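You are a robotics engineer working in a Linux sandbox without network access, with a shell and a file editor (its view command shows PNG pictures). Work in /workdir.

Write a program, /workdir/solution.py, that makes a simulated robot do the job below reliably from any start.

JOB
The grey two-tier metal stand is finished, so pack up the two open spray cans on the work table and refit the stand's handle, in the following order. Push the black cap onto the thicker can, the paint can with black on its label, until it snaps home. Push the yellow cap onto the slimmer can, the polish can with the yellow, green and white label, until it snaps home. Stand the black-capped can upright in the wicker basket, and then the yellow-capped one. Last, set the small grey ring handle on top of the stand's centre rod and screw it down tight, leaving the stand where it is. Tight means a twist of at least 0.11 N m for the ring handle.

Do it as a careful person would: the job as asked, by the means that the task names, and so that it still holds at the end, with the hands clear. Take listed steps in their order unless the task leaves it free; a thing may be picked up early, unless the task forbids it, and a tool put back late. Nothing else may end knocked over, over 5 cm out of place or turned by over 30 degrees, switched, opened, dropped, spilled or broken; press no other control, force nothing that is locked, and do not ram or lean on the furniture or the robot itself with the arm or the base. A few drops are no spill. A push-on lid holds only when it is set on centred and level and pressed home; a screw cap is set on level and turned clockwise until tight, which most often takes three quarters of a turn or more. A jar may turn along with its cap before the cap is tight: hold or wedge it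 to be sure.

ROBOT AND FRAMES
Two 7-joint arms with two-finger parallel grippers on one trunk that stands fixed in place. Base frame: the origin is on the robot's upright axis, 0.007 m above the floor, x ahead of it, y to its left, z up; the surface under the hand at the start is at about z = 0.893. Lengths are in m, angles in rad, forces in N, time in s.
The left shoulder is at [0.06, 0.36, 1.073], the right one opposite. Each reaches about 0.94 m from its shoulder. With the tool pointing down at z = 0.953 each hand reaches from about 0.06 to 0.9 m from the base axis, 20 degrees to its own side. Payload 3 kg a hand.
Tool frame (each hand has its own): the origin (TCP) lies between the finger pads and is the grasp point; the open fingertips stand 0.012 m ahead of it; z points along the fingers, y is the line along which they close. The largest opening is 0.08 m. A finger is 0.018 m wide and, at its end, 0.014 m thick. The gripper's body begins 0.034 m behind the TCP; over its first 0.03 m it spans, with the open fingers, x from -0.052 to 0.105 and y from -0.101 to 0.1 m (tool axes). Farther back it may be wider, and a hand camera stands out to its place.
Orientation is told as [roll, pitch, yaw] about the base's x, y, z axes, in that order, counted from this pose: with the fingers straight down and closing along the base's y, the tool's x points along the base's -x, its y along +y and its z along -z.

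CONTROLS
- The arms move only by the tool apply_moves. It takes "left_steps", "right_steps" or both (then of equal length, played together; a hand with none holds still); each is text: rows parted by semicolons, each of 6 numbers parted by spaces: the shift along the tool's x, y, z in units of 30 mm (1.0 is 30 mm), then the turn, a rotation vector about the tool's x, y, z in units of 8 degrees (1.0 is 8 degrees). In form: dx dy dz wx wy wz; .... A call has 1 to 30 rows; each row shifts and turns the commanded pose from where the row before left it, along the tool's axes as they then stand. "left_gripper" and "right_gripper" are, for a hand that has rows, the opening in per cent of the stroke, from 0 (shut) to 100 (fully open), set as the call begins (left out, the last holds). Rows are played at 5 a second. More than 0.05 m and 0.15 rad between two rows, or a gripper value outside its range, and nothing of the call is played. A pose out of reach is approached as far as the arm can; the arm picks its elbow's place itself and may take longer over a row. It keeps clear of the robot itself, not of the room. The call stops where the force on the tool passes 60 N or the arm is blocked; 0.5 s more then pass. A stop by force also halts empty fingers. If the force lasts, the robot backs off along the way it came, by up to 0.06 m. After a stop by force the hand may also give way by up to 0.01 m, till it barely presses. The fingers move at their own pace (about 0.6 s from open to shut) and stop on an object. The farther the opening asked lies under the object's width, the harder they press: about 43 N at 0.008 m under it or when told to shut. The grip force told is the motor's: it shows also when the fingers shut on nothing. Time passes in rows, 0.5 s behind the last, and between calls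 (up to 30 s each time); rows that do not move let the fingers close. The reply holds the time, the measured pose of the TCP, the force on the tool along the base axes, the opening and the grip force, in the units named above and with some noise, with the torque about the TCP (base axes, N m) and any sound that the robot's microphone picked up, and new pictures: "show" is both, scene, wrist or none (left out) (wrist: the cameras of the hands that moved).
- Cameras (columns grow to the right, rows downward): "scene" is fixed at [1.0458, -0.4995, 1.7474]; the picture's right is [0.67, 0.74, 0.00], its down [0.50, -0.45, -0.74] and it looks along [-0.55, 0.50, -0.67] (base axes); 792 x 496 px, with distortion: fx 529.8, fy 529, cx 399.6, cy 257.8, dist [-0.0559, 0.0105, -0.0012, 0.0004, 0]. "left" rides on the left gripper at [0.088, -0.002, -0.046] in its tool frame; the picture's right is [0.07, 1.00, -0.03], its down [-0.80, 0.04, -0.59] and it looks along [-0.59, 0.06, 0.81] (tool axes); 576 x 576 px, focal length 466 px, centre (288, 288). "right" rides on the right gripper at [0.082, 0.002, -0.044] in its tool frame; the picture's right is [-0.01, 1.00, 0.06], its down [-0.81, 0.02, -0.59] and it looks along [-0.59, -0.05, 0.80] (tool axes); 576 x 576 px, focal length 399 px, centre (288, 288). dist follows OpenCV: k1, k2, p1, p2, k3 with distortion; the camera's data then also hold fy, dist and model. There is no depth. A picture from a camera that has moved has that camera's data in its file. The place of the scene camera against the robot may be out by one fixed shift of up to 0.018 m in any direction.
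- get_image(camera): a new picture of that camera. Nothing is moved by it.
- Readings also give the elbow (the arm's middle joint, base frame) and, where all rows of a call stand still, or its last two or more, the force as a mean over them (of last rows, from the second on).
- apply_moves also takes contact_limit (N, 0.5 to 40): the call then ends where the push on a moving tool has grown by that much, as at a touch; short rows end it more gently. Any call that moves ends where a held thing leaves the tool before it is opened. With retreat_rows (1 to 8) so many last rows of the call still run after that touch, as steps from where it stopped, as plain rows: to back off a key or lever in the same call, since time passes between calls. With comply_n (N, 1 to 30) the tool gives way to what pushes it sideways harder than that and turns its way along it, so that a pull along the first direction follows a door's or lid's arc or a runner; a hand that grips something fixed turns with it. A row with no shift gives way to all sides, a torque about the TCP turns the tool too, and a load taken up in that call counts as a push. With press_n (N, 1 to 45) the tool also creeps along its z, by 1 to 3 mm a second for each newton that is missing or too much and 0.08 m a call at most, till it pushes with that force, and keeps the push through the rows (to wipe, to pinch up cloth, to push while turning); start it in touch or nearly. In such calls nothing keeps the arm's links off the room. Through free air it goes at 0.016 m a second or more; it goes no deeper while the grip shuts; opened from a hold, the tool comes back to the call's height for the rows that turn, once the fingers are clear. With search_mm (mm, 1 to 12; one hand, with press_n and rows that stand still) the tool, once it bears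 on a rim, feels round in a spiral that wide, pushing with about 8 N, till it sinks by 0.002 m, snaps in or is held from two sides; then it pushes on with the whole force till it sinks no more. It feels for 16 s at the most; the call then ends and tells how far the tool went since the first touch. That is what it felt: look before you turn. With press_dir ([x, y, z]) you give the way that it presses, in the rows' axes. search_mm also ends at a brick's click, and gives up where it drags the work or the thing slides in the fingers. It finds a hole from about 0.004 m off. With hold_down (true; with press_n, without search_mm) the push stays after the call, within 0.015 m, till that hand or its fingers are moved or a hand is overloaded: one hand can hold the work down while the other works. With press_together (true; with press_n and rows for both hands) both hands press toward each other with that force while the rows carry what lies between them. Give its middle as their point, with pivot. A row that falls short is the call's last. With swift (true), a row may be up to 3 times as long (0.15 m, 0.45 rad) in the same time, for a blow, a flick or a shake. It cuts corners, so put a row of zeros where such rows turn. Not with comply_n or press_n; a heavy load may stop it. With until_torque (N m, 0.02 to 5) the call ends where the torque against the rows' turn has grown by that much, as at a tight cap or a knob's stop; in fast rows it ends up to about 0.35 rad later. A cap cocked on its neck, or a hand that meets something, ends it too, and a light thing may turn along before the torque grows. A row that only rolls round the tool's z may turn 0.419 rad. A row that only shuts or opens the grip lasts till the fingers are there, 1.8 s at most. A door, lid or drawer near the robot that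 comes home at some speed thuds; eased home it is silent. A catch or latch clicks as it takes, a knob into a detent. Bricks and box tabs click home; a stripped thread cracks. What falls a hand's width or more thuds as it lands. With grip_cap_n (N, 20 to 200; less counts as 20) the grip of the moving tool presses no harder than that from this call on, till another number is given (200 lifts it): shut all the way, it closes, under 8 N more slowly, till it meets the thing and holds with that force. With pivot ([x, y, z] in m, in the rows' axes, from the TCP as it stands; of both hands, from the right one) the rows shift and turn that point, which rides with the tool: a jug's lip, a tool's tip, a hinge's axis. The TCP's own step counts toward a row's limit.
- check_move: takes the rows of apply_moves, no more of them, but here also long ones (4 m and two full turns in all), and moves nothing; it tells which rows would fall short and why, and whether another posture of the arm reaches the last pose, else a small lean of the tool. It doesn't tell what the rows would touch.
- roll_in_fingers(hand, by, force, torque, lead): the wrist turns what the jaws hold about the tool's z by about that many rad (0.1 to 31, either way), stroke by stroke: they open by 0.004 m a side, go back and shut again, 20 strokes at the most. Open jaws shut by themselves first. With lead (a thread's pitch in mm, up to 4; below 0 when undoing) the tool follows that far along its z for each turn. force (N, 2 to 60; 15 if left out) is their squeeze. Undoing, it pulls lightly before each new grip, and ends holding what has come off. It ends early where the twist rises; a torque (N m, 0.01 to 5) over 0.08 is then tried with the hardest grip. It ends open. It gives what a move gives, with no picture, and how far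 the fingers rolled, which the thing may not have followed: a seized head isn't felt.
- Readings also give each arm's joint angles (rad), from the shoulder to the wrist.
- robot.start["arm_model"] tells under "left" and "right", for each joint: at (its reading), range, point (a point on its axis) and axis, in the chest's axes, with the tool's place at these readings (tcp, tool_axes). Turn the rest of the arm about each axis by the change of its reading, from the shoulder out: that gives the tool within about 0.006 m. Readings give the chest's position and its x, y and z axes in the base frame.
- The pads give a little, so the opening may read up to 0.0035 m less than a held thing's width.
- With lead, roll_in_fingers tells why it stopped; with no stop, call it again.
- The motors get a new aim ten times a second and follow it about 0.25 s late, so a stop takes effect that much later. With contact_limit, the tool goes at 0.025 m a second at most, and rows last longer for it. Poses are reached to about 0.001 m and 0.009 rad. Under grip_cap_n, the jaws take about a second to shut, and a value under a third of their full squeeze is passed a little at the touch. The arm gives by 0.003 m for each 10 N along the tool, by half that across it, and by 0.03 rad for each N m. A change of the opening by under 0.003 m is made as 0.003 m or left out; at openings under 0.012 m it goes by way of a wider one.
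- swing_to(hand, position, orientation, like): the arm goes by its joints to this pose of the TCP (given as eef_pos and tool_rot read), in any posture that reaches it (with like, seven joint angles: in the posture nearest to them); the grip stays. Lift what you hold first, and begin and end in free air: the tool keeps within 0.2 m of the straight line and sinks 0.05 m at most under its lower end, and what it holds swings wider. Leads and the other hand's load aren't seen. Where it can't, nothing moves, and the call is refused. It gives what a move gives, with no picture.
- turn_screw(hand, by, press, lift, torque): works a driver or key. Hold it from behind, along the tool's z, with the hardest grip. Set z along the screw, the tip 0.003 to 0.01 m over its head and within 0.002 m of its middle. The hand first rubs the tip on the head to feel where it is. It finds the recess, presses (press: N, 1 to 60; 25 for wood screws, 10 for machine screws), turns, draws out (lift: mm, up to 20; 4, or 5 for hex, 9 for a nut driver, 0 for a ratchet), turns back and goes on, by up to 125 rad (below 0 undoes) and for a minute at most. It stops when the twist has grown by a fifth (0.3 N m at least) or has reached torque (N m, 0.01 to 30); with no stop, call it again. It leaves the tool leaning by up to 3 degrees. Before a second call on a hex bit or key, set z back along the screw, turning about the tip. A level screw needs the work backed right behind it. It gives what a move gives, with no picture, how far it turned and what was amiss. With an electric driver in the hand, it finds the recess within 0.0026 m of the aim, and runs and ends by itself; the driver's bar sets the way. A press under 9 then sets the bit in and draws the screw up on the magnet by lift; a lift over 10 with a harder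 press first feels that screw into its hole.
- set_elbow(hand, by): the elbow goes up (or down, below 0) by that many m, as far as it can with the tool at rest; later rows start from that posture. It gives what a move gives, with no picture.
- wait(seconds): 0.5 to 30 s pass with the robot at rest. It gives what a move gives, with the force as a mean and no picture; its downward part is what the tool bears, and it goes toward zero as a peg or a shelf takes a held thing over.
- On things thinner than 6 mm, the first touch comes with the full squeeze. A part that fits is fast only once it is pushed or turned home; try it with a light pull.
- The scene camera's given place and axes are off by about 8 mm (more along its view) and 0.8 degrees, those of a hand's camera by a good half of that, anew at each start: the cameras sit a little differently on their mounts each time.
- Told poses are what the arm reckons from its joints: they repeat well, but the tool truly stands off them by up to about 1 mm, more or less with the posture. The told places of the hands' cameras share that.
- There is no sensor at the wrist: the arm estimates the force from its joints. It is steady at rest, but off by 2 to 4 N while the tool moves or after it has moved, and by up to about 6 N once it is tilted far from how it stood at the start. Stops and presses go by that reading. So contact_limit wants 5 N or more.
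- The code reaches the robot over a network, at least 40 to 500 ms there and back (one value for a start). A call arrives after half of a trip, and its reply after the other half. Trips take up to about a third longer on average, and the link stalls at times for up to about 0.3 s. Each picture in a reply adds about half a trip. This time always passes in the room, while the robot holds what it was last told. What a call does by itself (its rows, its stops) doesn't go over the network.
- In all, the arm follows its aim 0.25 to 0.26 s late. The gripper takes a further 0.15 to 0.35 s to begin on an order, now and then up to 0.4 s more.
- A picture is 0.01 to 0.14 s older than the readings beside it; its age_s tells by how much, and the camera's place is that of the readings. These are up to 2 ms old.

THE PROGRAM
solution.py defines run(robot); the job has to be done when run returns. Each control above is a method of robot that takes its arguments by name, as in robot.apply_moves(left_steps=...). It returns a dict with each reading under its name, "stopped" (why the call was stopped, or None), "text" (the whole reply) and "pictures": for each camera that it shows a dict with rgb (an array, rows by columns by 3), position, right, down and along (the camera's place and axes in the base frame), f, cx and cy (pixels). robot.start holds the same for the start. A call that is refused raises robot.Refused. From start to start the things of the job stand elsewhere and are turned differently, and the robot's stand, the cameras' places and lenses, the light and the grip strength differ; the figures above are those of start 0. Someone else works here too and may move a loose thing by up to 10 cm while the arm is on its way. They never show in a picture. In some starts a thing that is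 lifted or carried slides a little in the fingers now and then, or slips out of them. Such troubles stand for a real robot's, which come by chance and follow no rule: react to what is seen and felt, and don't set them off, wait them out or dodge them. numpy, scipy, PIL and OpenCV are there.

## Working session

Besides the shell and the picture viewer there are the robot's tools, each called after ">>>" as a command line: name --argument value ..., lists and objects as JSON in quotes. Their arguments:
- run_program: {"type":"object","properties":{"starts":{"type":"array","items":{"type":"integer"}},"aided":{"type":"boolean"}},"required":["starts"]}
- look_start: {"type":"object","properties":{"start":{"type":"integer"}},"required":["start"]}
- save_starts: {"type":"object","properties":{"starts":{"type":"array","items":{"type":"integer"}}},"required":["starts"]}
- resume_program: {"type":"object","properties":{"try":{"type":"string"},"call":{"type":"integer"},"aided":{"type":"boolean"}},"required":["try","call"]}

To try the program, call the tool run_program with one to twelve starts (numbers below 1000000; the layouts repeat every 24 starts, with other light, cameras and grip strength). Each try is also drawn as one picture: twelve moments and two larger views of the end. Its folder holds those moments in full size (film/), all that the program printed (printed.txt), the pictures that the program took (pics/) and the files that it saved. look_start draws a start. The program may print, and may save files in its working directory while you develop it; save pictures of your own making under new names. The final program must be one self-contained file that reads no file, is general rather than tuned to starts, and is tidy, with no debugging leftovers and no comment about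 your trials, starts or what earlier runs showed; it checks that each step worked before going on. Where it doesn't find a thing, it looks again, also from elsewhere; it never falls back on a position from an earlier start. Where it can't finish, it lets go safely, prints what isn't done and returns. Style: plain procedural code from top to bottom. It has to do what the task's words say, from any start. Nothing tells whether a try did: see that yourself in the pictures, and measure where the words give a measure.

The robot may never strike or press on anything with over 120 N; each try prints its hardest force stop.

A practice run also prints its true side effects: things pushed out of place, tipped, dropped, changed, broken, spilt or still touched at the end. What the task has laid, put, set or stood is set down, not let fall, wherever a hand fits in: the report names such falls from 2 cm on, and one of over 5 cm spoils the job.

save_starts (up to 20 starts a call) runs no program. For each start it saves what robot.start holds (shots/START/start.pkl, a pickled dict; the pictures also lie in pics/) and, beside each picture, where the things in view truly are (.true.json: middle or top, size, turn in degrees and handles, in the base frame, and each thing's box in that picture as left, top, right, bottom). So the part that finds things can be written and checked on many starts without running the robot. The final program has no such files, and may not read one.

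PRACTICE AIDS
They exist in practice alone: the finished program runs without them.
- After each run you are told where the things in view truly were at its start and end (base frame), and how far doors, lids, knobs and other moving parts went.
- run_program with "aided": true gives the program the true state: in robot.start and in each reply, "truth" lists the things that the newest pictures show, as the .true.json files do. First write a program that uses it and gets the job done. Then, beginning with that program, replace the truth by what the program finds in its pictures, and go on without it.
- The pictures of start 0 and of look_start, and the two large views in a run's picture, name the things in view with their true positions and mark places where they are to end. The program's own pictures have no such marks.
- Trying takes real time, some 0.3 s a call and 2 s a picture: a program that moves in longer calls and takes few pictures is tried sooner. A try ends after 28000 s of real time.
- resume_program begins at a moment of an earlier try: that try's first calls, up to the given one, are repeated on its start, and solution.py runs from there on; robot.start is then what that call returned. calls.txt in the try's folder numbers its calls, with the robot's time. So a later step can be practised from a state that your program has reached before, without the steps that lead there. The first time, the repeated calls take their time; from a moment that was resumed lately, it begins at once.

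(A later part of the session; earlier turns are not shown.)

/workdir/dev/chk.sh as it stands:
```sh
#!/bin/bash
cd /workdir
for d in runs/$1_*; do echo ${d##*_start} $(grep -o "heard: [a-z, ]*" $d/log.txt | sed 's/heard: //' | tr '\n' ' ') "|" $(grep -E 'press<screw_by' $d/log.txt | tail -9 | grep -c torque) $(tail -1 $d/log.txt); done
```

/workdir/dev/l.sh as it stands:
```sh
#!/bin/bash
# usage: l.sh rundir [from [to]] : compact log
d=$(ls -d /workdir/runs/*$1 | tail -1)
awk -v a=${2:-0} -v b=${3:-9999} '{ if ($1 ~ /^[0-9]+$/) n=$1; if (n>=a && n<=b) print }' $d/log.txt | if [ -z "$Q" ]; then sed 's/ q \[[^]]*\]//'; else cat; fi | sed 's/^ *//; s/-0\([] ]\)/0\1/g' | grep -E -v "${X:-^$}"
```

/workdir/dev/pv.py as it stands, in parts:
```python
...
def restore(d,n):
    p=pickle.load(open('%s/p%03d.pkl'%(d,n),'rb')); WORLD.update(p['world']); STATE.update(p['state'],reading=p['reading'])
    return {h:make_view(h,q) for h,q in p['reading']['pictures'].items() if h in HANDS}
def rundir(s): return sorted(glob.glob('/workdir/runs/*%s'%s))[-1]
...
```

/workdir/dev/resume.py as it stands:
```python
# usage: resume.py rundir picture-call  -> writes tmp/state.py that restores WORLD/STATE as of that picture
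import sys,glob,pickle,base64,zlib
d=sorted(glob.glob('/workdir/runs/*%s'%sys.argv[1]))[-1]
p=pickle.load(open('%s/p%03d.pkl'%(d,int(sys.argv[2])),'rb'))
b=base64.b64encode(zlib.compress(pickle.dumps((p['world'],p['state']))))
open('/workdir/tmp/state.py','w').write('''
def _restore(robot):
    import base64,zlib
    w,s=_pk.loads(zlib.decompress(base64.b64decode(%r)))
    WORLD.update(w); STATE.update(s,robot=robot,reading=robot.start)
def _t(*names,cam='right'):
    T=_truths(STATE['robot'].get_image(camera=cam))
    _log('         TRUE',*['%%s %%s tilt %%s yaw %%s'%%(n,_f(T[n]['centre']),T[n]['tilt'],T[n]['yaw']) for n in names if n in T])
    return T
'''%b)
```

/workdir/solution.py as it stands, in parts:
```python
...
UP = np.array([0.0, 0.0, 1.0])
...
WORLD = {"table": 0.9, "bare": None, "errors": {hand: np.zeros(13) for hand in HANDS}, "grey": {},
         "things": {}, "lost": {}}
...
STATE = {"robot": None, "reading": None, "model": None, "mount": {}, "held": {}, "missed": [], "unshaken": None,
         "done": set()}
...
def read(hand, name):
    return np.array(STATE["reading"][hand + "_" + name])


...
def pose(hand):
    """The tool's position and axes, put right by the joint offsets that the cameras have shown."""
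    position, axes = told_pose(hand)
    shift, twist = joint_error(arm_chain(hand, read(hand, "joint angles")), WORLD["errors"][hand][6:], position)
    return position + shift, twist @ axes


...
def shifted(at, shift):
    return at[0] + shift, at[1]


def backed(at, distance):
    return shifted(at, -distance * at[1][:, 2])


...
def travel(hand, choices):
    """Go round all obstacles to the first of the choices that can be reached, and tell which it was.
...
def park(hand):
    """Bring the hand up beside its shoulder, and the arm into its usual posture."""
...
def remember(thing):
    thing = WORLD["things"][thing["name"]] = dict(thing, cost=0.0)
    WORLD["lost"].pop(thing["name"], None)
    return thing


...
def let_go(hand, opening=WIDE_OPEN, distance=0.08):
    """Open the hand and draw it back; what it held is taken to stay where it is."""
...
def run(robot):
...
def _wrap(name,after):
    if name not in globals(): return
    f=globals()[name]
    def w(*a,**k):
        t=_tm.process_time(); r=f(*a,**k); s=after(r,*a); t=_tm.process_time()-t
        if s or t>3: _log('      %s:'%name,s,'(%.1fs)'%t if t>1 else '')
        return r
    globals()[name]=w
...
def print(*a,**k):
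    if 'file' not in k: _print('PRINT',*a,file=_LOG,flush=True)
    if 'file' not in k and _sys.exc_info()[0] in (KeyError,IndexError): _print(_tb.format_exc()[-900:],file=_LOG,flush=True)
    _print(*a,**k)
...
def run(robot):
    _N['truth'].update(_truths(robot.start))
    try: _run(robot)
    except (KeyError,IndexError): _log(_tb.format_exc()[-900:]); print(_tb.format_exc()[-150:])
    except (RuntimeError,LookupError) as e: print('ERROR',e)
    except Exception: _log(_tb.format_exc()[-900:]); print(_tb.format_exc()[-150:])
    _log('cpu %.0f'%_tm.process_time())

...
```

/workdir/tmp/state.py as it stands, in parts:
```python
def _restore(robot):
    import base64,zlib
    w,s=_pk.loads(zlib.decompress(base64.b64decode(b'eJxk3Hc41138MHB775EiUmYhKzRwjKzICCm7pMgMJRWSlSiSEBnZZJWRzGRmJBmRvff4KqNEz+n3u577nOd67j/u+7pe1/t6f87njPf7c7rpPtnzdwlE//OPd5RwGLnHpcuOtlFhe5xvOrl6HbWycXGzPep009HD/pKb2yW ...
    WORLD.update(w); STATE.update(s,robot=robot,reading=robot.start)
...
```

```bash
cd /workdir; dev/l.sh 067_start228 | cut -c1-200 | grep -v "look<look_round\|look<measure\|raise_elbow\|screw_ring" | head -190; dev/chk.sh 067
```

```text
2 t805 go<go_by_stages<travel l [341 413 1391] [0 0 0] F [1 -2 -4] Tz-0.10 w79.9 hardest press of base, trunk or arm so far: 67 N stops so far: 8
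4 t812 go<go_by_stages<travel r [619 -212 1088] [-53 35 23] F [-2 -2 -4] Tz0.24 w79.6 hardest press of base, trunk or arm so far: 67 N stops so far: 8
5 t819 go<go_by_stages<travel r [586 -310 1146] [-4 11 -52] F [0 -2 -4] Tz0.08 w79.6 hardest press of base, trunk or arm so far: 67 N stops so far: 8
6 t822 go<go_by_stages<travel r [495 -569 1304] [-4 11 -52] F [3 -2 -1] Tz0.15 w79.6 hardest press of base, trunk or arm so far: 67 N stops so far: 8
9 t826 go<go_by_stages<travel r [577 -602 1288] [-4 18 -113] F [2 -3 -2] Tz0.14 w79.6 hardest press of base, trunk or arm so far: 67 N stops so far: 8
12 t833 go<go_by_stages<travel r [564 -669 1298] [-5 19 48] F [0 0 -1] Tz-0.03 w79.6 hardest press of base, trunk or arm so far: 67 N stops so far: 8
13 t835 go<go_by_stages<travel r [562 -678 1299] [3 25 72] F [1 -2 -3] Tz-0.06 w79.6 hardest press of base, trunk or arm so far: 67 N stops so far: 8
16 t840 go<go_by_stages<travel r [467 -684 1317] [2 14 12] F [0 -2 -1] Tz-0.10 w79.6 hardest press of base, trunk or arm so far: 67 N stops so far: 8
remember: basket [541 -659 910] m1.00 s1.013  
remember: black capped can [629 -618 905] m0.78 s0.949  
18 t851 set_fingers<draw_basket<draw_basket_back r [467 -684 1317] [2 14 12] F [-2 -2 -2] Tz-0.07 w49.7 hardest press of base, trunk or arm so far: 67 N stops so far: 8
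20 t854 go<go_by_stages<travel r [530 -828 1088] [0 12 -16] F [2 -2 -1] Tz-0.06 w49.7 hardest press of base, trunk or arm so far: 67 N stops so far: 8
21 t857 draw_basket<draw_basket_back<check_basket r [520 -824 1030] [0 12 -16] F [0 -2 -1] Tz0.06 w49.7 hardest press of base, trunk or arm so far: 67 N stops so far: 8
22 t859 set_fingers<draw_basket<draw_basket_back r [520 -824 1030] [1 12 -15] F [1 -3 0] Tz0.03 w9.0 hardest press of base, trunk or arm so far: 67 N stops so far: 8
23 t863 draw_basket<draw_basket_back<check_basket r [546 -772 1030] [1 11 -17] F [-2 -5 -1] Tz-0.04 w8.6 hardest press of base, trunk or arm so far: 67 N stops so far: 8
remember: basket [571 -606 910] m1.00 s1.013  
remember: black capped can [660 -568 905] m0.78 s0.949  
24 t865 set_fingers<let_go<draw_basket r [546 -771 1029] [0 12 -17] F [-1 -3 -1] Tz-0.02 w50.0 hardest press of base, trunk or arm so far: 67 N stops so far: 8
25 t867 let_go<draw_basket<draw_basket_back r [549 -772 1049] [0 12 -17] F [1 -2 -1] Tz0.03 w50.0 hardest press of base, trunk or arm so far: 67 N stops so far: 8
26 t868 let_go<draw_basket<draw_basket_back r [561 -775 1108] [0 12 -17] F [-2 -1 -2] Tz-0.11 w50.0 hardest press of base, trunk or arm so far: 67 N stops so far: 8
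28 t871 go<go_by_stages<travel r [543 -534 1321] [-4 13 -52] F [-1 -2 0] Tz-0.06 w50.0 hardest press of base, trunk or arm so far: 67 N stops so far: 8
31 t876 go<go_by_stages<travel r [617 -572 1277] [-4 18 -112] F [-1 -4 -1] Tz-0.06 w50.0 hardest press of base, trunk or arm so far: 67 N stops so far: 8
34 t883 go<go_by_stages<travel r [604 -637 1273] [-4 17 48] F [0 -2 -1] Tz-0.01 w50.0 hardest press of base, trunk or arm so far: 67 N stops so far: 8
35 t885 go<go_by_stages<travel r [602 -646 1272] [3 23 72] F [0 -5 -2] Tz0.00 w50.0 hardest press of base, trunk or arm so far: 67 N stops so far: 8
38 t889 go<go_by_stages<travel r [510 -652 1320] [2 14 12] F [1 -2 0] Tz-0.05 w50.0 hardest press of base, trunk or arm so far: 67 N stops so far: 8
remember: basket [575 -609 907] m1.00 s1.011  
remember: black capped can [664 -568 904] m0.81 s0.949  
take yellow capped can r c2.4 t-72 r c2.4 t-72
40 t901 set_fingers<take<take r [510 -652 1320] [2 14 12] F [1 -3 0] Tz-0.06 w79.9 hardest press of base, trunk or arm so far: 67 N stops so far: 8
42 t906 go<go_by_stages<travel r [529 -241 1060] [0 72 -1] F [1 -3 -2] Tz-0.33 w79.9 hardest press of base, trunk or arm so far: 67 N stops so far: 8
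43 t907 look<take<take r [529 -242 1060] [1 72 -1] F [1 -3 -2] Tz-0.26 w79.9 hardest press of base, trunk or arm so far: 67 N stops so far: 8
backing: yellow capped can 0.06 
PRINT Trying again, since the yellow capped can is not where it should be.
44 t910 rise<look_round<known r [530 -242 1220] [1 72 -1] F [2 -3 -3] Tz-0.35 w79.9 hardest press of base, trunk or arm so far: 67 N stops so far: 8
46 t914 go<go_by_stages<travel r [266 -145 1279] [-5 2 -23] F [1 -1 -2] Tz0.02 w79.9 hardest press of base, trunk or arm so far: 67 N stops so far: 8
50 t919 go<go_by_stages<travel r [323 -283 1267] [2 11 12] F [1 -2 -3] Tz0.00 w79.9 hardest press of base, trunk or arm so far: 67 N stops so far: 8
54 t924 go<go_by_stages<travel r [360 -426 1278] [9 4 47] F [1 -3 -2] Tz0.00 w79.9 hardest press of base, trunk or arm so far: 67 N stops so far: 8
remember: yellow capped can [553 -279 920] m0.77 s0.995  
take yellow capped can r c1.9 t22 r c2.2 t19
58 t946 go<go_by_stages<travel r [632 -335 1000] [19 -10 124] F [1 -2 0] Tz0.01 w79.9 hardest press of base, trunk or arm so far: 67 N stops so far: 8
59 t946 look<take<take r [632 -335 999] [19 -10 124] F [1 -2 -1] Tz0.01 w79.9 hardest press of base, trunk or arm so far: 67 N stops so far: 8
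remember: yellow capped can [553 -279 920] m0.95 s0.995  
60 t948 go<take<take r [626 -336 986] [19 -10 124] F [2 -2 -5] Tz-0.03 w79.9 hardest press of base, trunk or arm so far: 67 N stops so far: 8
61 t951 take<take<turn_up r [601 -340 921] [19 -10 124] F [0 -2 -4] Tz-0.02 w79.9 hardest press of base, trunk or arm so far: 67 N stops so far: 8 STOP 8 (right hand): touch
62 t953 set_fingers<take<take r [601 -340 921] [19 -10 124] F [0 -2 -3] Tz-0.03 w56.9 hardest press of base, trunk or arm so far: 67 N stops so far: 8
63 t954 go<take<take r [596 -340 933] [19 -10 124] F [0 -2 -8] Tz-0.02 w56.9 hardest press of base, trunk or arm so far: 67 N stops so far: 8
65 t961 go<go_by_stages<travel r [568 -287 986] [39 51 92] F [-1 -1 -6] Tz0.04 w56.9 hardest press of base, trunk or arm so far: 67 N stops so far: 8
66 t965 go<go_by_stages<travel r [562 -280 987] [-1 80 49] F [-1 -1 -5] Tz0.01 w56.9 hardest press of base, trunk or arm so far: 67 N stops so far: 8
67 t966 touch_down<set_down<turn_up r [563 -280 980] [-1 80 48] F [0 -3 -8] Tz-0.13 w56.9 hardest press of base, trunk or arm so far: 67 N stops so far: 8
68 t968 touch_down<set_down<turn_up r [563 -279 968] [1 80 51] F [-1 -5 -6] Tz-0.03 w56.9 hardest press of base, trunk or arm so far: 67 N stops so far: 8 STOP 9 (right hand): touch
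69 t969 check_load<touch_down<set_down r [563 -279 968] [1 80 50] F [-1 -5 -5] Tz-0.03 w56.9 hardest press of base, trunk or arm so far: 67 N stops so far: 8
remember: yellow capped can [563 -279 891] m-1.00 s0.995  
70 t970 set_fingers<let_go<set_down r [563 -279 968] [1 80 50] F [-1 -5 -3] Tz-0.03 w79.9 hardest press of base, trunk or arm so far: 67 N stops so far: 8
71 t972 let_go<set_down<turn_up r [576 -264 970] [1 80 50] F [1 -3 -4] Tz-0.08 w79.9 hardest press of base, trunk or arm so far: 67 N stops so far: 8
72 t974 let_go<set_down<turn_up r [614 -219 982] [1 80 50] F [0 -3 -4] Tz-0.05 w79.9 hardest press of base, trunk or arm so far: 67 N stops so far: 8
remember: yellow capped can [562 -280 891] m-1.00 s0.995  
73 t974 look<set_down<turn_up r [614 -219 982] [1 80 50] F [0 -2 -4] Tz-0.05 w79.9 hardest press of base, trunk or arm so far: 67 N stops so far: 8
remember: yellow capped can [559 -282 891] m0.88 s0.995  
75 t984 go<go_by_stages<travel r [538 -142 1077] [-21 16 -25] F [0 -1 -1] Tz-0.09 w79.9 hardest press of base, trunk or arm so far: 67 N stops so far: 8
76 t989 go<go_by_stages<travel r [543 -536 1318] [-4 13 -52] F [1 -4 -2] Tz-0.02 w79.9 hardest press of base, trunk or arm so far: 67 N stops so far: 8
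79 t993 go<go_by_stages<travel r [619 -573 1277] [-4 19 -113] F [0 -3 -1] Tz0.06 w79.9 hardest press of base, trunk or arm so far: 67 N stops so far: 8
83 t1002 go<go_by_stages<travel r [606 -638 1273] [-5 18 48] F [-2 -2 -3] Tz0.01 w79.9 hardest press of base, trunk or arm so far: 67 N stops so far: 8
84 t1003 go<go_by_stages<travel r [604 -647 1272] [3 23 72] F [0 -3 -2] Tz-0.07 w79.9 hardest press of base, trunk or arm so far: 67 N stops so far: 8
87 t1008 go<go_by_stages<travel r [512 -654 1316] [2 14 12] F [1 -2 -2] Tz-0.06 w79.9 hardest press of base, trunk or arm so far: 67 N stops so far: 8
remember: basket [575 -609 908] m1.00 s1.004  
remember: black capped can [665 -568 904] m0.76 s0.949  
take yellow capped can r c2.6 t-72 r c2.6 t-72
90 t1027 go<go_by_stages<travel r [582 -202 1118] [1 72 47] F [-3 -3 -5] Tz0.15 w79.9 hardest press of base, trunk or arm so far: 67 N stops so far: 8
91 t1028 go<go_by_stages<travel r [616 -221 1071] [1 72 47] F [1 -1 -4] Tz-0.10 w79.9 hardest press of base, trunk or arm so far: 67 N stops so far: 8
92 t1028 look<take<take r [617 -220 1070] [0 72 47] F [0 -2 -3] Tz-0.13 w79.9 hardest press of base, trunk or arm so far: 67 N stops so far: 8
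remember: yellow capped can [561 -280 891] m0.84 s0.995  
93 t1030 go<take<take r [610 -228 1065] [0 73 46] F [0 -2 -4] Tz-0.02 w79.9 hardest press of base, trunk or arm so far: 67 N stops so far: 8
94 t1033 take<take<set_in_basket r [564 -277 1041] [0 72 46] F [0 -1 -4] Tz0.03 w79.9 hardest press of base, trunk or arm so far: 67 N stops so far: 8
95 t1035 set_fingers<take<take r [564 -277 1042] [0 72 46] F [0 -3 -6] Tz-0.07 w56.9 hardest press of base, trunk or arm so far: 67 N stops so far: 8
96 t1036 go<take<take r [560 -278 1057] [0 72 46] F [-1 -4 -6] Tz-0.09 w56.9 hardest press of base, trunk or arm so far: 67 N stops so far: 8
route:  (3.1s)
98 t1045 go<go_by_stages<travel r [590 -578 1170] [21 65 123] F [-2 -2 -4] Tz0.43 w56.9 hardest press of base, trunk or arm so far: 67 N stops so far: 8
100 t1052 go<go_by_stages<travel l [576 -111 1318] [29 -25 -120] F [1 -3 -4] Tz0.08 w79.9 hardest press of base, trunk or arm so far: 67 N stops so far: 8
101 t1055 go<go_by_stages<travel l [618 -206 1304] [42 -17 -140] F [1 -1 -5] Tz-0.04 w79.9 hardest press of base, trunk or arm so far: 67 N stops so far: 8
102 t1055 look<watch<set_in_basket r [590 -577 1170] [21 65 123] F [-2 -2 -6] Tz0.37 w56.9 hardest press of base, trunk or arm so far: 67 N stops so far: 8
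measure_load: [-142.9 0.0 51.4] sup 0 | yellow capped can [566 -574 1020] m-1.00 s0.995  
103 t1061 touch_down<set_in_basket<pack_can r [590 -578 1086] [21 65 124] F [-1 -2 -6] Tz0.38 w56.9 hardest press of base, trunk or arm so far: 67 N stops so far: 8 STOP 9 (right hand): touch
104 t1062 check_load<touch_down<set_in_basket r [590 -578 1086] [21 65 124] F [-1 -2 -6] Tz0.37 w56.9 hardest press of base, trunk or arm so far: 67 N stops so far: 8
105 t1063 touch_down<set_in_basket<pack_can r [590 -578 1085] [22 65 124] F [-1 -1 -4] Tz0.37 w56.9 hardest press of base, trunk or arm so far: 67 N stops so far: 8 STOP 1 (right hand): touch
106 t1064 check_load<touch_down<set_in_basket r [590 -578 1085] [21 65 124] F [-2 -1 -5] Tz0.37 w56.9 hardest press of base, trunk or arm so far: 67 N stops so far: 8
107 t1065 touch_down<set_in_basket<pack_can r [590 -578 1085] [21 65 124] F [0 -4 -3] Tz0.24 w56.9 hardest press of base, trunk or arm so far: 67 N stops so far: 8 STOP 1 (right hand): touch
108 t1066 check_load<touch_down<set_in_basket r [590 -578 1085] [21 65 124] F [-1 -4 -4] Tz0.24 w56.9 hardest press of base, trunk or arm so far: 67 N stops so far: 8
109 t1067 look<has_slid<set_in_basket l [618 -206 1304] [42 -17 -140] F [1 0 -6] Tz0.02 w79.9 hardest press of base, trunk or arm so far: 67 N stops so far: 8
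remember: yellow capped can [566 -575 920] m-1.00 s0.995  
110 t1068 set_fingers<let_go<set_in_basket r [590 -578 1085] [21 65 124] F [-2 -3 -2] Tz0.28 w79.9 hardest press of base, trunk or arm so far: 67 N stops so far: 8
111 t1070 let_go<set_in_basket<pack_can r [587 -560 1093] [21 65 124] F [-2 -2 -2] Tz0.47 w79.9 hardest press of base, trunk or arm so far: 67 N stops so far: 8
112 t1071 let_go<set_in_basket<pack_can r [576 -505 1116] [21 65 123] F [0 -3 -3] Tz0.08 w79.9 hardest press of base, trunk or arm so far: 67 N stops so far: 8
remember: yellow capped can [566 -574 920] m-1.00 s0.995  
113 t1074 rise<set_in_basket<pack_can r [577 -506 1235] [21 65 123] F [-3 -4 -2] Tz0.54 w79.9 hardest press of base, trunk or arm so far: 67 N stops so far: 8
115 t1080 go<go_by_stages<travel l [426 224 1364] [-6 -12 -40] F [1 -1 -4] Tz0.00 w79.9 hardest press of base, trunk or arm so far: 67 N stops so far: 8
116 t1083 go<go_by_stages<travel l [340 414 1391] [0 0 0] F [1 -2 -3] Tz-0.15 w79.9 hardest press of base, trunk or arm so far: 67 N stops so far: 8
118 t1090 go<go_by_stages<travel r [562 -520 1273] [-27 17 32] F [-1 -1 -2] Tz0.13 w79.9 hardest press of base, trunk or arm so far: 67 N stops so far: 8
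119 t1094 go<go_by_stages<travel r [542 -538 1318] [-4 13 -52] F [0 -1 -3] Tz-0.07 w79.9 hardest press of base, trunk or arm so far: 67 N stops so far: 8
122 t1098 go<go_by_stages<travel r [619 -572 1276] [-4 18 -113] F [1 -2 -1] Tz0.06 w79.9 hardest press of base, trunk or arm so far: 67 N stops so far: 8
125 t1106 go<go_by_stages<travel r [606 -640 1271] [-4 18 48] F [0 -2 -1] Tz0.07 w79.9 hardest press of base, trunk or arm so far: 67 N stops so far: 8
126 t1108 go<go_by_stages<travel r [604 -648 1271] [3 23 72] F [1 -1 -2] Tz0.03 w79.9 hardest press of base, trunk or arm so far: 67 N stops so far: 8
129 t1112 go<go_by_stages<travel r [513 -654 1316] [2 14 12] F [1 -2 0] Tz-0.05 w79.9 hardest press of base, trunk or arm so far: 67 N stops so far: 8
remember: basket [576 -611 906] m1.00 s1.016  
remember: black capped can [664 -569 904] m0.73 s0.949  
remember: yellow capped can [570 -573 920] m0.90 s0.995  
take ring r c0.9 t0 r c0.9 t-0
132 t1129 go<go_by_stages<travel r [513 123 990] [0 0 15] F [2 -3 -1] Tz0.03 w79.9 hardest press of base, trunk or arm so far: 67 N stops so far: 8
133 t1130 look<take<take r [513 122 990] [0 0 15] F [1 -3 -1] Tz0.04 w79.9 hardest press of base, trunk or arm so far: 67 N stops so far: 8
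backing: ring 0.02 
PRINT Trying again, since the ring is not where it should be.
134 t1134 rise<look_round<known r [512 122 1220] [0 0 15] F [2 -1 -2] Tz0.00 w79.9 hardest press of base, trunk or arm so far: 67 N stops so far: 8
136 t1139 go<go_by_stages<travel r [340 -414 1391] [0 0 0] F [-1 -3 -3] Tz0.06 w79.9 hardest press of base, trunk or arm so far: 67 N stops so far: 8
138 t1142 go<go_by_stages<travel l [427 328 1284] [0 0 -77] F [0 1 -3] Tz-0.12 w79.9 hardest press of base, trunk or arm so far: 67 N stops so far: 8
141 t1146 go<go_by_stages<travel l [394 196 1272] [-6 8 -22] F [0 0 -1] Tz0.09 w79.9 hardest press of base, trunk or arm so far: 67 N stops so far: 8
144 t1150 go<go_by_stages<travel l [322 70 1285] [0 0 13] F [1 0 -3] Tz-0.12 w79.9 hardest press of base, trunk or arm so far: 67 N stops so far: 8
remember: ring [446 43 897] m0.89 s1.000  
take ring r c1.2 t0 r c1.2 t-0
148 t1166 go<go_by_stages<travel l [340 414 1391] [0 0 0] F [0 0 -3] Tz-0.04 w79.9 hardest press of base, trunk or arm so far: 67 N stops so far: 8
151 t1171 go<go_by_stages<travel r [464 28 990] [0 0 45] F [0 -2 -3] Tz0.06 w79.9 hardest press of base, trunk or arm so far: 67 N stops so far: 8
152 t1172 look<take<take r [464 27 991] [0 0 45] F [0 -2 -3] Tz0.07 w79.9 hardest press of base, trunk or arm so far: 67 N stops so far: 8
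remember: ring [446 43 897] m0.90 s1.000  
153 t1174 go<take<take r [463 25 975] [0 0 45] F [0 -2 0] Tz0.08 w23.8 hardest press of base, trunk or arm so far: 67 N stops so far: 8
154 t1177 take<take<lay_ring_ready r [464 26 904] [0 0 45] F [0 -2 -1] Tz0.10 w23.8 hardest press of base, trunk or arm so far: 67 N stops so far: 8
155 t1178 set_fingers<take<take r [464 26 904] [0 0 45] F [0 -2 -2] Tz0.10 w7.2 hardest press of base, trunk or arm so far: 67 N stops so far: 8
156 t1180 go<take<take r [460 23 919] [0 0 45] F [2 -2 -3] Tz0.03 w7.2 hardest press of base, trunk or arm so far: 67 N stops so far: 8
158 t1184 go<go_by_stages<travel r [515 21 925] [0 0 150] F [1 -3 -1] Tz0.17 w6.8 hardest press of base, trunk or arm so far: 67 N stops so far: 8
159 t1185 touch_down<set_down<lay_ring_ready r [514 21 915] [0 0 150] F [3 -1 -1] Tz0.19 w6.8 hardest press of base, trunk or arm so far: 67 N stops so far: 8
160 t1188 touch_down<set_down<lay_ring_ready r [514 21 904] [0 0 150] F [0 -3 0] Tz0.05 w6.8 hardest press of base, trunk or arm so far: 67 N stops so far: 8 STOP 9 (right hand): touch
161 t1189 check_load<touch_down<set_down r [514 21 904] [0 0 150] F [0 -3 0] Tz0.04 w6.8 hardest press of base, trunk or arm so far: 67 N stops so far: 8
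remember: ring [502 0 896] m-1.00 s1.000  
162 t1190 set_fingers<let_go<set_down r [514 21 904] [0 0 150] F [2 -2 0] Tz0.04 w24.1 hardest press of base, trunk or arm so far: 67 N stops so far: 8
163 t1192 let_go<set_down<lay_ring_ready r [514 20 924] [0 0 150] F [2 -2 0] Tz-0.03 w24.1 hardest press of base, trunk or arm so far: 67 N stops so far: 8
164 t1194 let_go<set_down<lay_ring_ready r [514 21 983] [0 0 150] F [0 -1 -2] Tz-0.04 w24.1 hardest press of base, trunk or arm so far: 67 N stops so far: 8
remember: ring [502 0 897] m-1.00 s1.000  
165 t1194 look<set_down<lay_ring_ready r [514 20 983] [0 0 150] F [0 -2 -2] Tz-0.02 w24.1 hardest press of base, trunk or arm so far: 67 N stops so far: 8
remember: ring [503 0 897] m0.92 s1.000  
take ring r c0.7 t-0
166 t1196 set_fingers<take<take r [515 20 983] [0 0 150] F [0 -2 -2] Tz-0.02 w79.9 hardest press of base, trunk or arm so far: 67 N stops so far: 8
168 t1200 go<go_by_stages<travel r [475 -27 990] [0 0 44] F [0 -2 -2] Tz0.02 w79.9 hardest press of base, trunk or arm so far: 67 N stops so far: 8
169 t1201 look<take<take r [475 -27 990] [0 0 44] F [0 -2 -1] Tz0.02 w79.9 hardest press of base, trunk or arm so far: 67 N stops so far: 8
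remember: ring [502 1 897] m0.91 s1.000  
170 t1203 go<take<take r [476 -26 975] [0 0 44] F [1 -2 -2] Tz0.06 w36.0 hardest press of base, trunk or arm so far: 67 N stops so far: 8
171 t1206 take<take<set_ring_on r [476 -25 904] [0 0 44] F [0 -2 -1] Tz0.15 w36.0 hardest press of base, trunk or arm so far: 67 N stops so far: 8
172 t1208 set_fingers<take<take r [476 -25 904] [0 0 44] F [0 -2 -1] Tz0.16 w14.8 hardest press of base, trunk or arm so far: 67 N stops so far: 8
173 t1209 go<take<take r [472 -28 918] [0 0 44] F [-1 -1 -3] Tz0.07 w14.8 hardest press of base, trunk or arm so far: 67 N stops so far: 8
175 t1213 go<go_by_stages<travel r [550 -100 1091] [0 -45 90] F [1 -1 -2] Tz0.15 w0.0 heard: thud hardest press of base, trunk or arm so far: 67 N stops so far: 8 STOP 16 (right hand): the held thing 
176 t1214 check_load<go<go_by_stages r [550 -100 1091] [0 -45 90] F [1 -2 -2] Tz0.13 w0.0 hardest press of base, trunk or arm so far: 67 N stops so far: 8
177 t1215 set_fingers<check_load<go r [550 -100 1091] [0 -45 90] F [2 -2 -2] Tz0.15 w36.0 hardest press of base, trunk or arm so far: 67 N stops so far: 8
PRINT Trying again, since the ring slipped out of the fingers.
178 t1218 rise<look_round<known r [551 -100 1221] [0 -45 90] F [0 -3 0] Tz0.04 w36.0 hardest press of base, trunk or arm so far: 67 N stops so far: 8
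180 t1225 go<go_by_stages<travel r [363 -27 1276] [3 2 -14] F [1 -2 -2] Tz0.07 w36.0 hardest press of base, trunk or arm so far: 67 N stops so far: 8
181 t1226 go<go_by_stages<travel r [354 -24 1279] [1 2 -18] F [1 -4 -2] Tz0.14 w36.0 hardest press of base, trunk or arm so far: 67 N stops so far: 8
185 t1231 go<go_by_stages<travel r [439 -129 1268] [-6 11 37] F [3 -2 -2] Tz-0.03 w36.0 hardest press of base, trunk or arm so far: 67 N stops so far: 8
188 t1235 go<go_by_stages<travel r [505 -264 1278] [1 2 72] F [-1 -1 0] Tz0.10 w36.0 hardest press of base, trunk or arm so far: 67 N stops so far: 8
remember: ring [465 217 897] m0.89 s1.000  
take ring r c0.6 t0 r c0.7 t0
190 t1245 set_fingers<take<take r [505 -263 1278] [1 2 72] F [-1 0 0] Tz0.12 w79.9 hardest press of base, trunk or arm so far: 67 N stops so far: 8
192 t1251 go<go_by_stages<travel r [451 197 990] [0 0 144] F [1 -2 0] Tz0.17 w79.9 hardest press of base, trunk or arm so far: 67 N stops so far: 8
193 t1252 look<take<take r [451 197 990] [0 0 144] F [1 0 0] Tz0.11 w79.9 hardest press of base, trunk or arm so far: 67 N stops so far: 8
remember: ring [464 216 897] m0.90 s1.000  
194 t1254 go<take<take r [450 197 975] [0 0 144] F [2 -3 -3] Tz0.20 w24.1 hardest press of base, trunk or arm so far: 67 N stops so far: 8
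195 t1258 take<take<lay_ring_ready r [451 196 904] [0 0 143] F [2 -3 -1] Tz0.14 w24.1 hardest press of base, trunk or arm so far: 67 N stops so far: 8
196 t1260 set_fingers<take<take r [451 196 904] [0 0 143] F [2 -3 -1] Tz0.15 w7.2 hardest press of base, trunk or arm so far: 67 N stops so far: 8
197 t1262 go<take<take r [448 192 919] [0 0 143] F [1 -1 -1] Tz0.12 w7.2 hardest press of base, trunk or arm so far: 67 N stops so far: 8
199 t1265 go<go_by_stages<travel r [420 169 923] [0 0 68] F [1 -1 -3] Tz0.06 w6.8 hardest press of base, trunk or arm so far: 67 N stops so far: 8
200 t1266 touch_down<set_down<lay_ring_ready r [420 169 916] [0 0 67] F [0 -2 -2] Tz0.10 w6.8 hardest press of base, trunk or arm so far: 67 N stops so far: 8
201 t1269 touch_down<set_down<lay_ring_ready r [420 169 904] [0 0 67] F [0 -2 -1] Tz0.11 w7.2 hardest press of base, trunk or arm so far: 67 N stops so far: 8 STOP 9 (right hand): touch
202 t1270 check_load<touch_down<set_down r [420 169 904] [0 0 67] F [0 -3 -1] Tz0.11 w6.8 hardest press of base, trunk or arm so far: 67 N stops so far: 8
remember: ring [442 160 896] m-1.00 s1.000  
203 t1271 set_fingers<let_go<set_down r [420 169 904] [0 0 67] F [0 -1 -2] Tz0.20 w24.1 hardest press of base, trunk or arm so far: 67 N stops so far: 8
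204 t1273 let_go<set_down<lay_ring_ready r [420 169 924] [0 0 67] F [1 -2 -2] Tz0.14 w24.1 hardest press of base, trunk or arm so far: 67 N stops so far: 8
205 t1274 let_go<set_down<lay_ring_ready r [420 168 984] [0 0 67] F [1 -3 2] Tz-0.02 w24.1 hardest press of base, trunk or arm so far: 67 N stops so far: 8
remember: ring [442 160 897] m-1.00 s1.000  
206 t1275 look<set_down<lay_ring_ready r [420 169 983] [0 0 67] F [1 -2 2] Tz-0.02 w24.1 hardest press of base, trunk or arm so far: 67 N stops so far: 8
remember: ring [441 161 897] m0.91 s1.000  
take ring r c0.4 t0
207 t1277 set_fingers<take<take r [420 169 983] [0 0 67] F [1 -3 2] Tz-0.02 w79.6 hardest press of base, trunk or arm so far: 67 N stops so far: 8
209 t1281 go<go_by_stages<travel r [477 146 990] [0 0 157] F [0 -2 -1] Tz0.12 w79.6 hardest press of base, trunk or arm so far: 67 N stops so far: 8
210 t1282 look<take<take r [476 146 990] [0 0 157] F [0 -3 -1] Tz0.12 w79.6 hardest press of base, trunk or arm so far: 67 N stops so far: 8
remember: ring [441 161 897] m0.90 s1.000  
211 t1284 go<take<take r [476 146 974] [0 0 157] F [0 -2 0] Tz0.21 w36.4 hardest press of base, trunk or arm so far: 67 N stops so far: 8
212 t1287 take<take<set_ring_on r [477 145 905] [0 0 157] F [0 -2 -3] Tz0.14 w36.4 hardest press of base, trunk or arm so far: 67 N stops so far: 8
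213 t1288 set_fingers<take<take r [477 145 905] [0 0 157] F [0 -2 -3] Tz0.13 w14.8 hardest press of base, trunk or arm so far: 67 N stops so far: 8
214 t1290 go<take<take r [474 142 918] [0 0 157] F [0 -2 -3] Tz0.13 w14.8 hardest press of base, trunk or arm so far: 67 N stops so far: 8
216 t1297 go<go_by_stages<travel r [550 -100 1090] [0 -45 90] F [3 -3 -2] Tz0.34 w14.8 hardest press of base, trunk or arm so far: 67 N stops so far: 8
217 t1298 set_fingers<hand_over<set_ring_on l [340 414 1391] [0 0 0] F [0 0 -2] Tz-0.08 w40.0 hardest press of base, trunk or arm so far: 67 N stops so far: 8
220 t1306 go<go_by_stages<travel l [484 77 1188] [3 -27 -96] F [1 1 -4] Tz0.02 w40.0 hardest press of base, trunk or arm so far: 67 N stops so far: 8
221 t1312 go<go_by_stages<travel l [484 77 1187] [49 -4 -176] F [1 1 -2] Tz-0.15 w40.0 hardest press of base, trunk or arm so far: 67 N stops so far: 8
222 t1314 go<go_by_stages<travel l [549 60 1139] [50 0 -180] F [2 1 -4] Tz0.01 w40.0 hardest press of base, trunk or arm so far: 67 N stops so far: 8
223 t1315 look<hand_over<set_ring_on l [549 60 1138] [50 0 -180] F [1 0 -5] Tz0.07 w40.0 hardest press of base, trunk or arm so far: 67 N stops so far: 8
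228 thud hardest press of base, trunk or arm so far | 5 cpu 92
```

View /workdir/runs/067_start228/film.png

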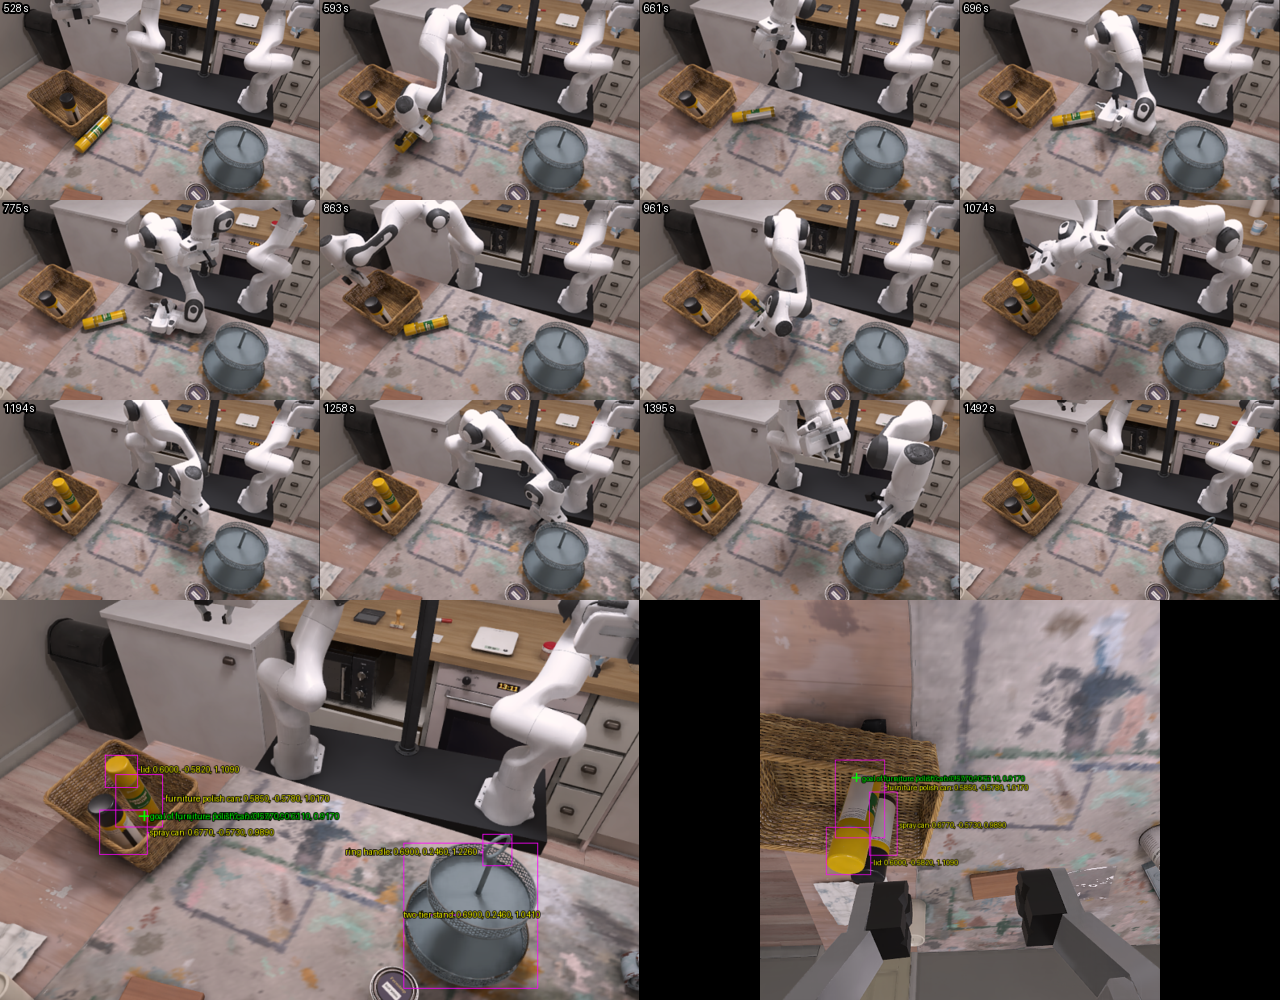

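```bash
cd /workdir/dev; python - <<'E' > ../tmp/stuck.py
from t_pack import *
from pv import restore,rundir
restore(rundir('066_start228'),105); a=pose('left')
restore(rundir('066_start228'),120); b=pose('left')
print('''def run(robot):
    _restore(robot)
    STATE["robot"]=_wrap(robot) if "_wrap" in globals() else robot
    a=(np.array(%r),np.array(%r)); b=(np.array(%r),np.array(%r))
    remember(WORLD["lost"]["yellow capped can"]) if 0 else None
    park("right"); park("left")
    travel("left",[[shifted(a,UP*0.05)]])
    travel("left",[[backed(b,-0.055)]])
    let_go("left"); print("at",pose("left")[0],STATE["reading"]["text"][-300:])
    for _ in range(4):
        try:
            park("left"); print("parked"); break
        except RuntimeError as e: print(e,pose("left")[0])
'''%(a[0].tolist(),a[1].tolist(),b[0].tolist(),b[1].tolist()))
E
cd ..; python dev/resume.py 064_start228 224; cat parts/*.py > solution.py; echo "import pickle as _pk" >> solution.py; cat tmp/state.py tmp/stuck.py >> solution.py; python -c "import ast;ast.parse(open('solution.py').read())"
```

```text
(no output)
```

>>> resume_program --try "064_start228" --call 224

```text
start 228: the program crashed; ended at 549 s after 12 calls; force stops 0; side effects: polish aerosol tipped; picture: runs/068_start228/film.png
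truly, at the start (base frame, m): spray can middle [0.881, -0.223, 0.976], turned 12.0 degrees; furniture polish can middle [0.687, 0.069, 0.989], turned 179.0 degrees; wicker basket top [0.58, -0.586, 0.916], turned 73.0 degrees; two-tier stand middle [0.687, 0.245, 1.041], turned -9.0 degrees; lid middle [0.475, 0.039, 0.917], turned 97.0 degrees; lid middle [0.519, -0.158, 0.915], turned 50.0 degrees; ring handle middle [0.5, 0.151, 0.897], turned 31.0 degrees
truly, at the end (base frame, m): spray can middle [0.643, -0.529, 0.993], turned -30.0 degrees; furniture polish can middle [0.673, -0.399, 0.92], turned -102.0 degrees; wicker basket top [0.579, -0.587, 0.916], turned 73.0 degrees; two-tier stand middle [0.687, 0.245, 1.041], turned -9.0 degrees; lid middle [0.649, -0.524, 1.072], turned 92.0 degrees; wicker basket middle [0.583, -0.583, 0.972], turned 73.0 degrees; plastic scraper middle [0.522, -0.612, 0.904], turned 82.0 degrees; lid middle [0.764, -0.419, 0.92], turned 78.0 degrees
Traceback (most recent call last):
  File "solution.py", line 2340, in run
    travel("left",[[backed(b,-0.055)]])
    ~~~~~~^^^^^^^^^^^^^^^^^^^^^^^^^^^^^
  File "solution.py", line 1203, in travel
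    raise RuntimeError("the %s hand finds no free way" % hand)
RuntimeError: the left hand finds no free way
```

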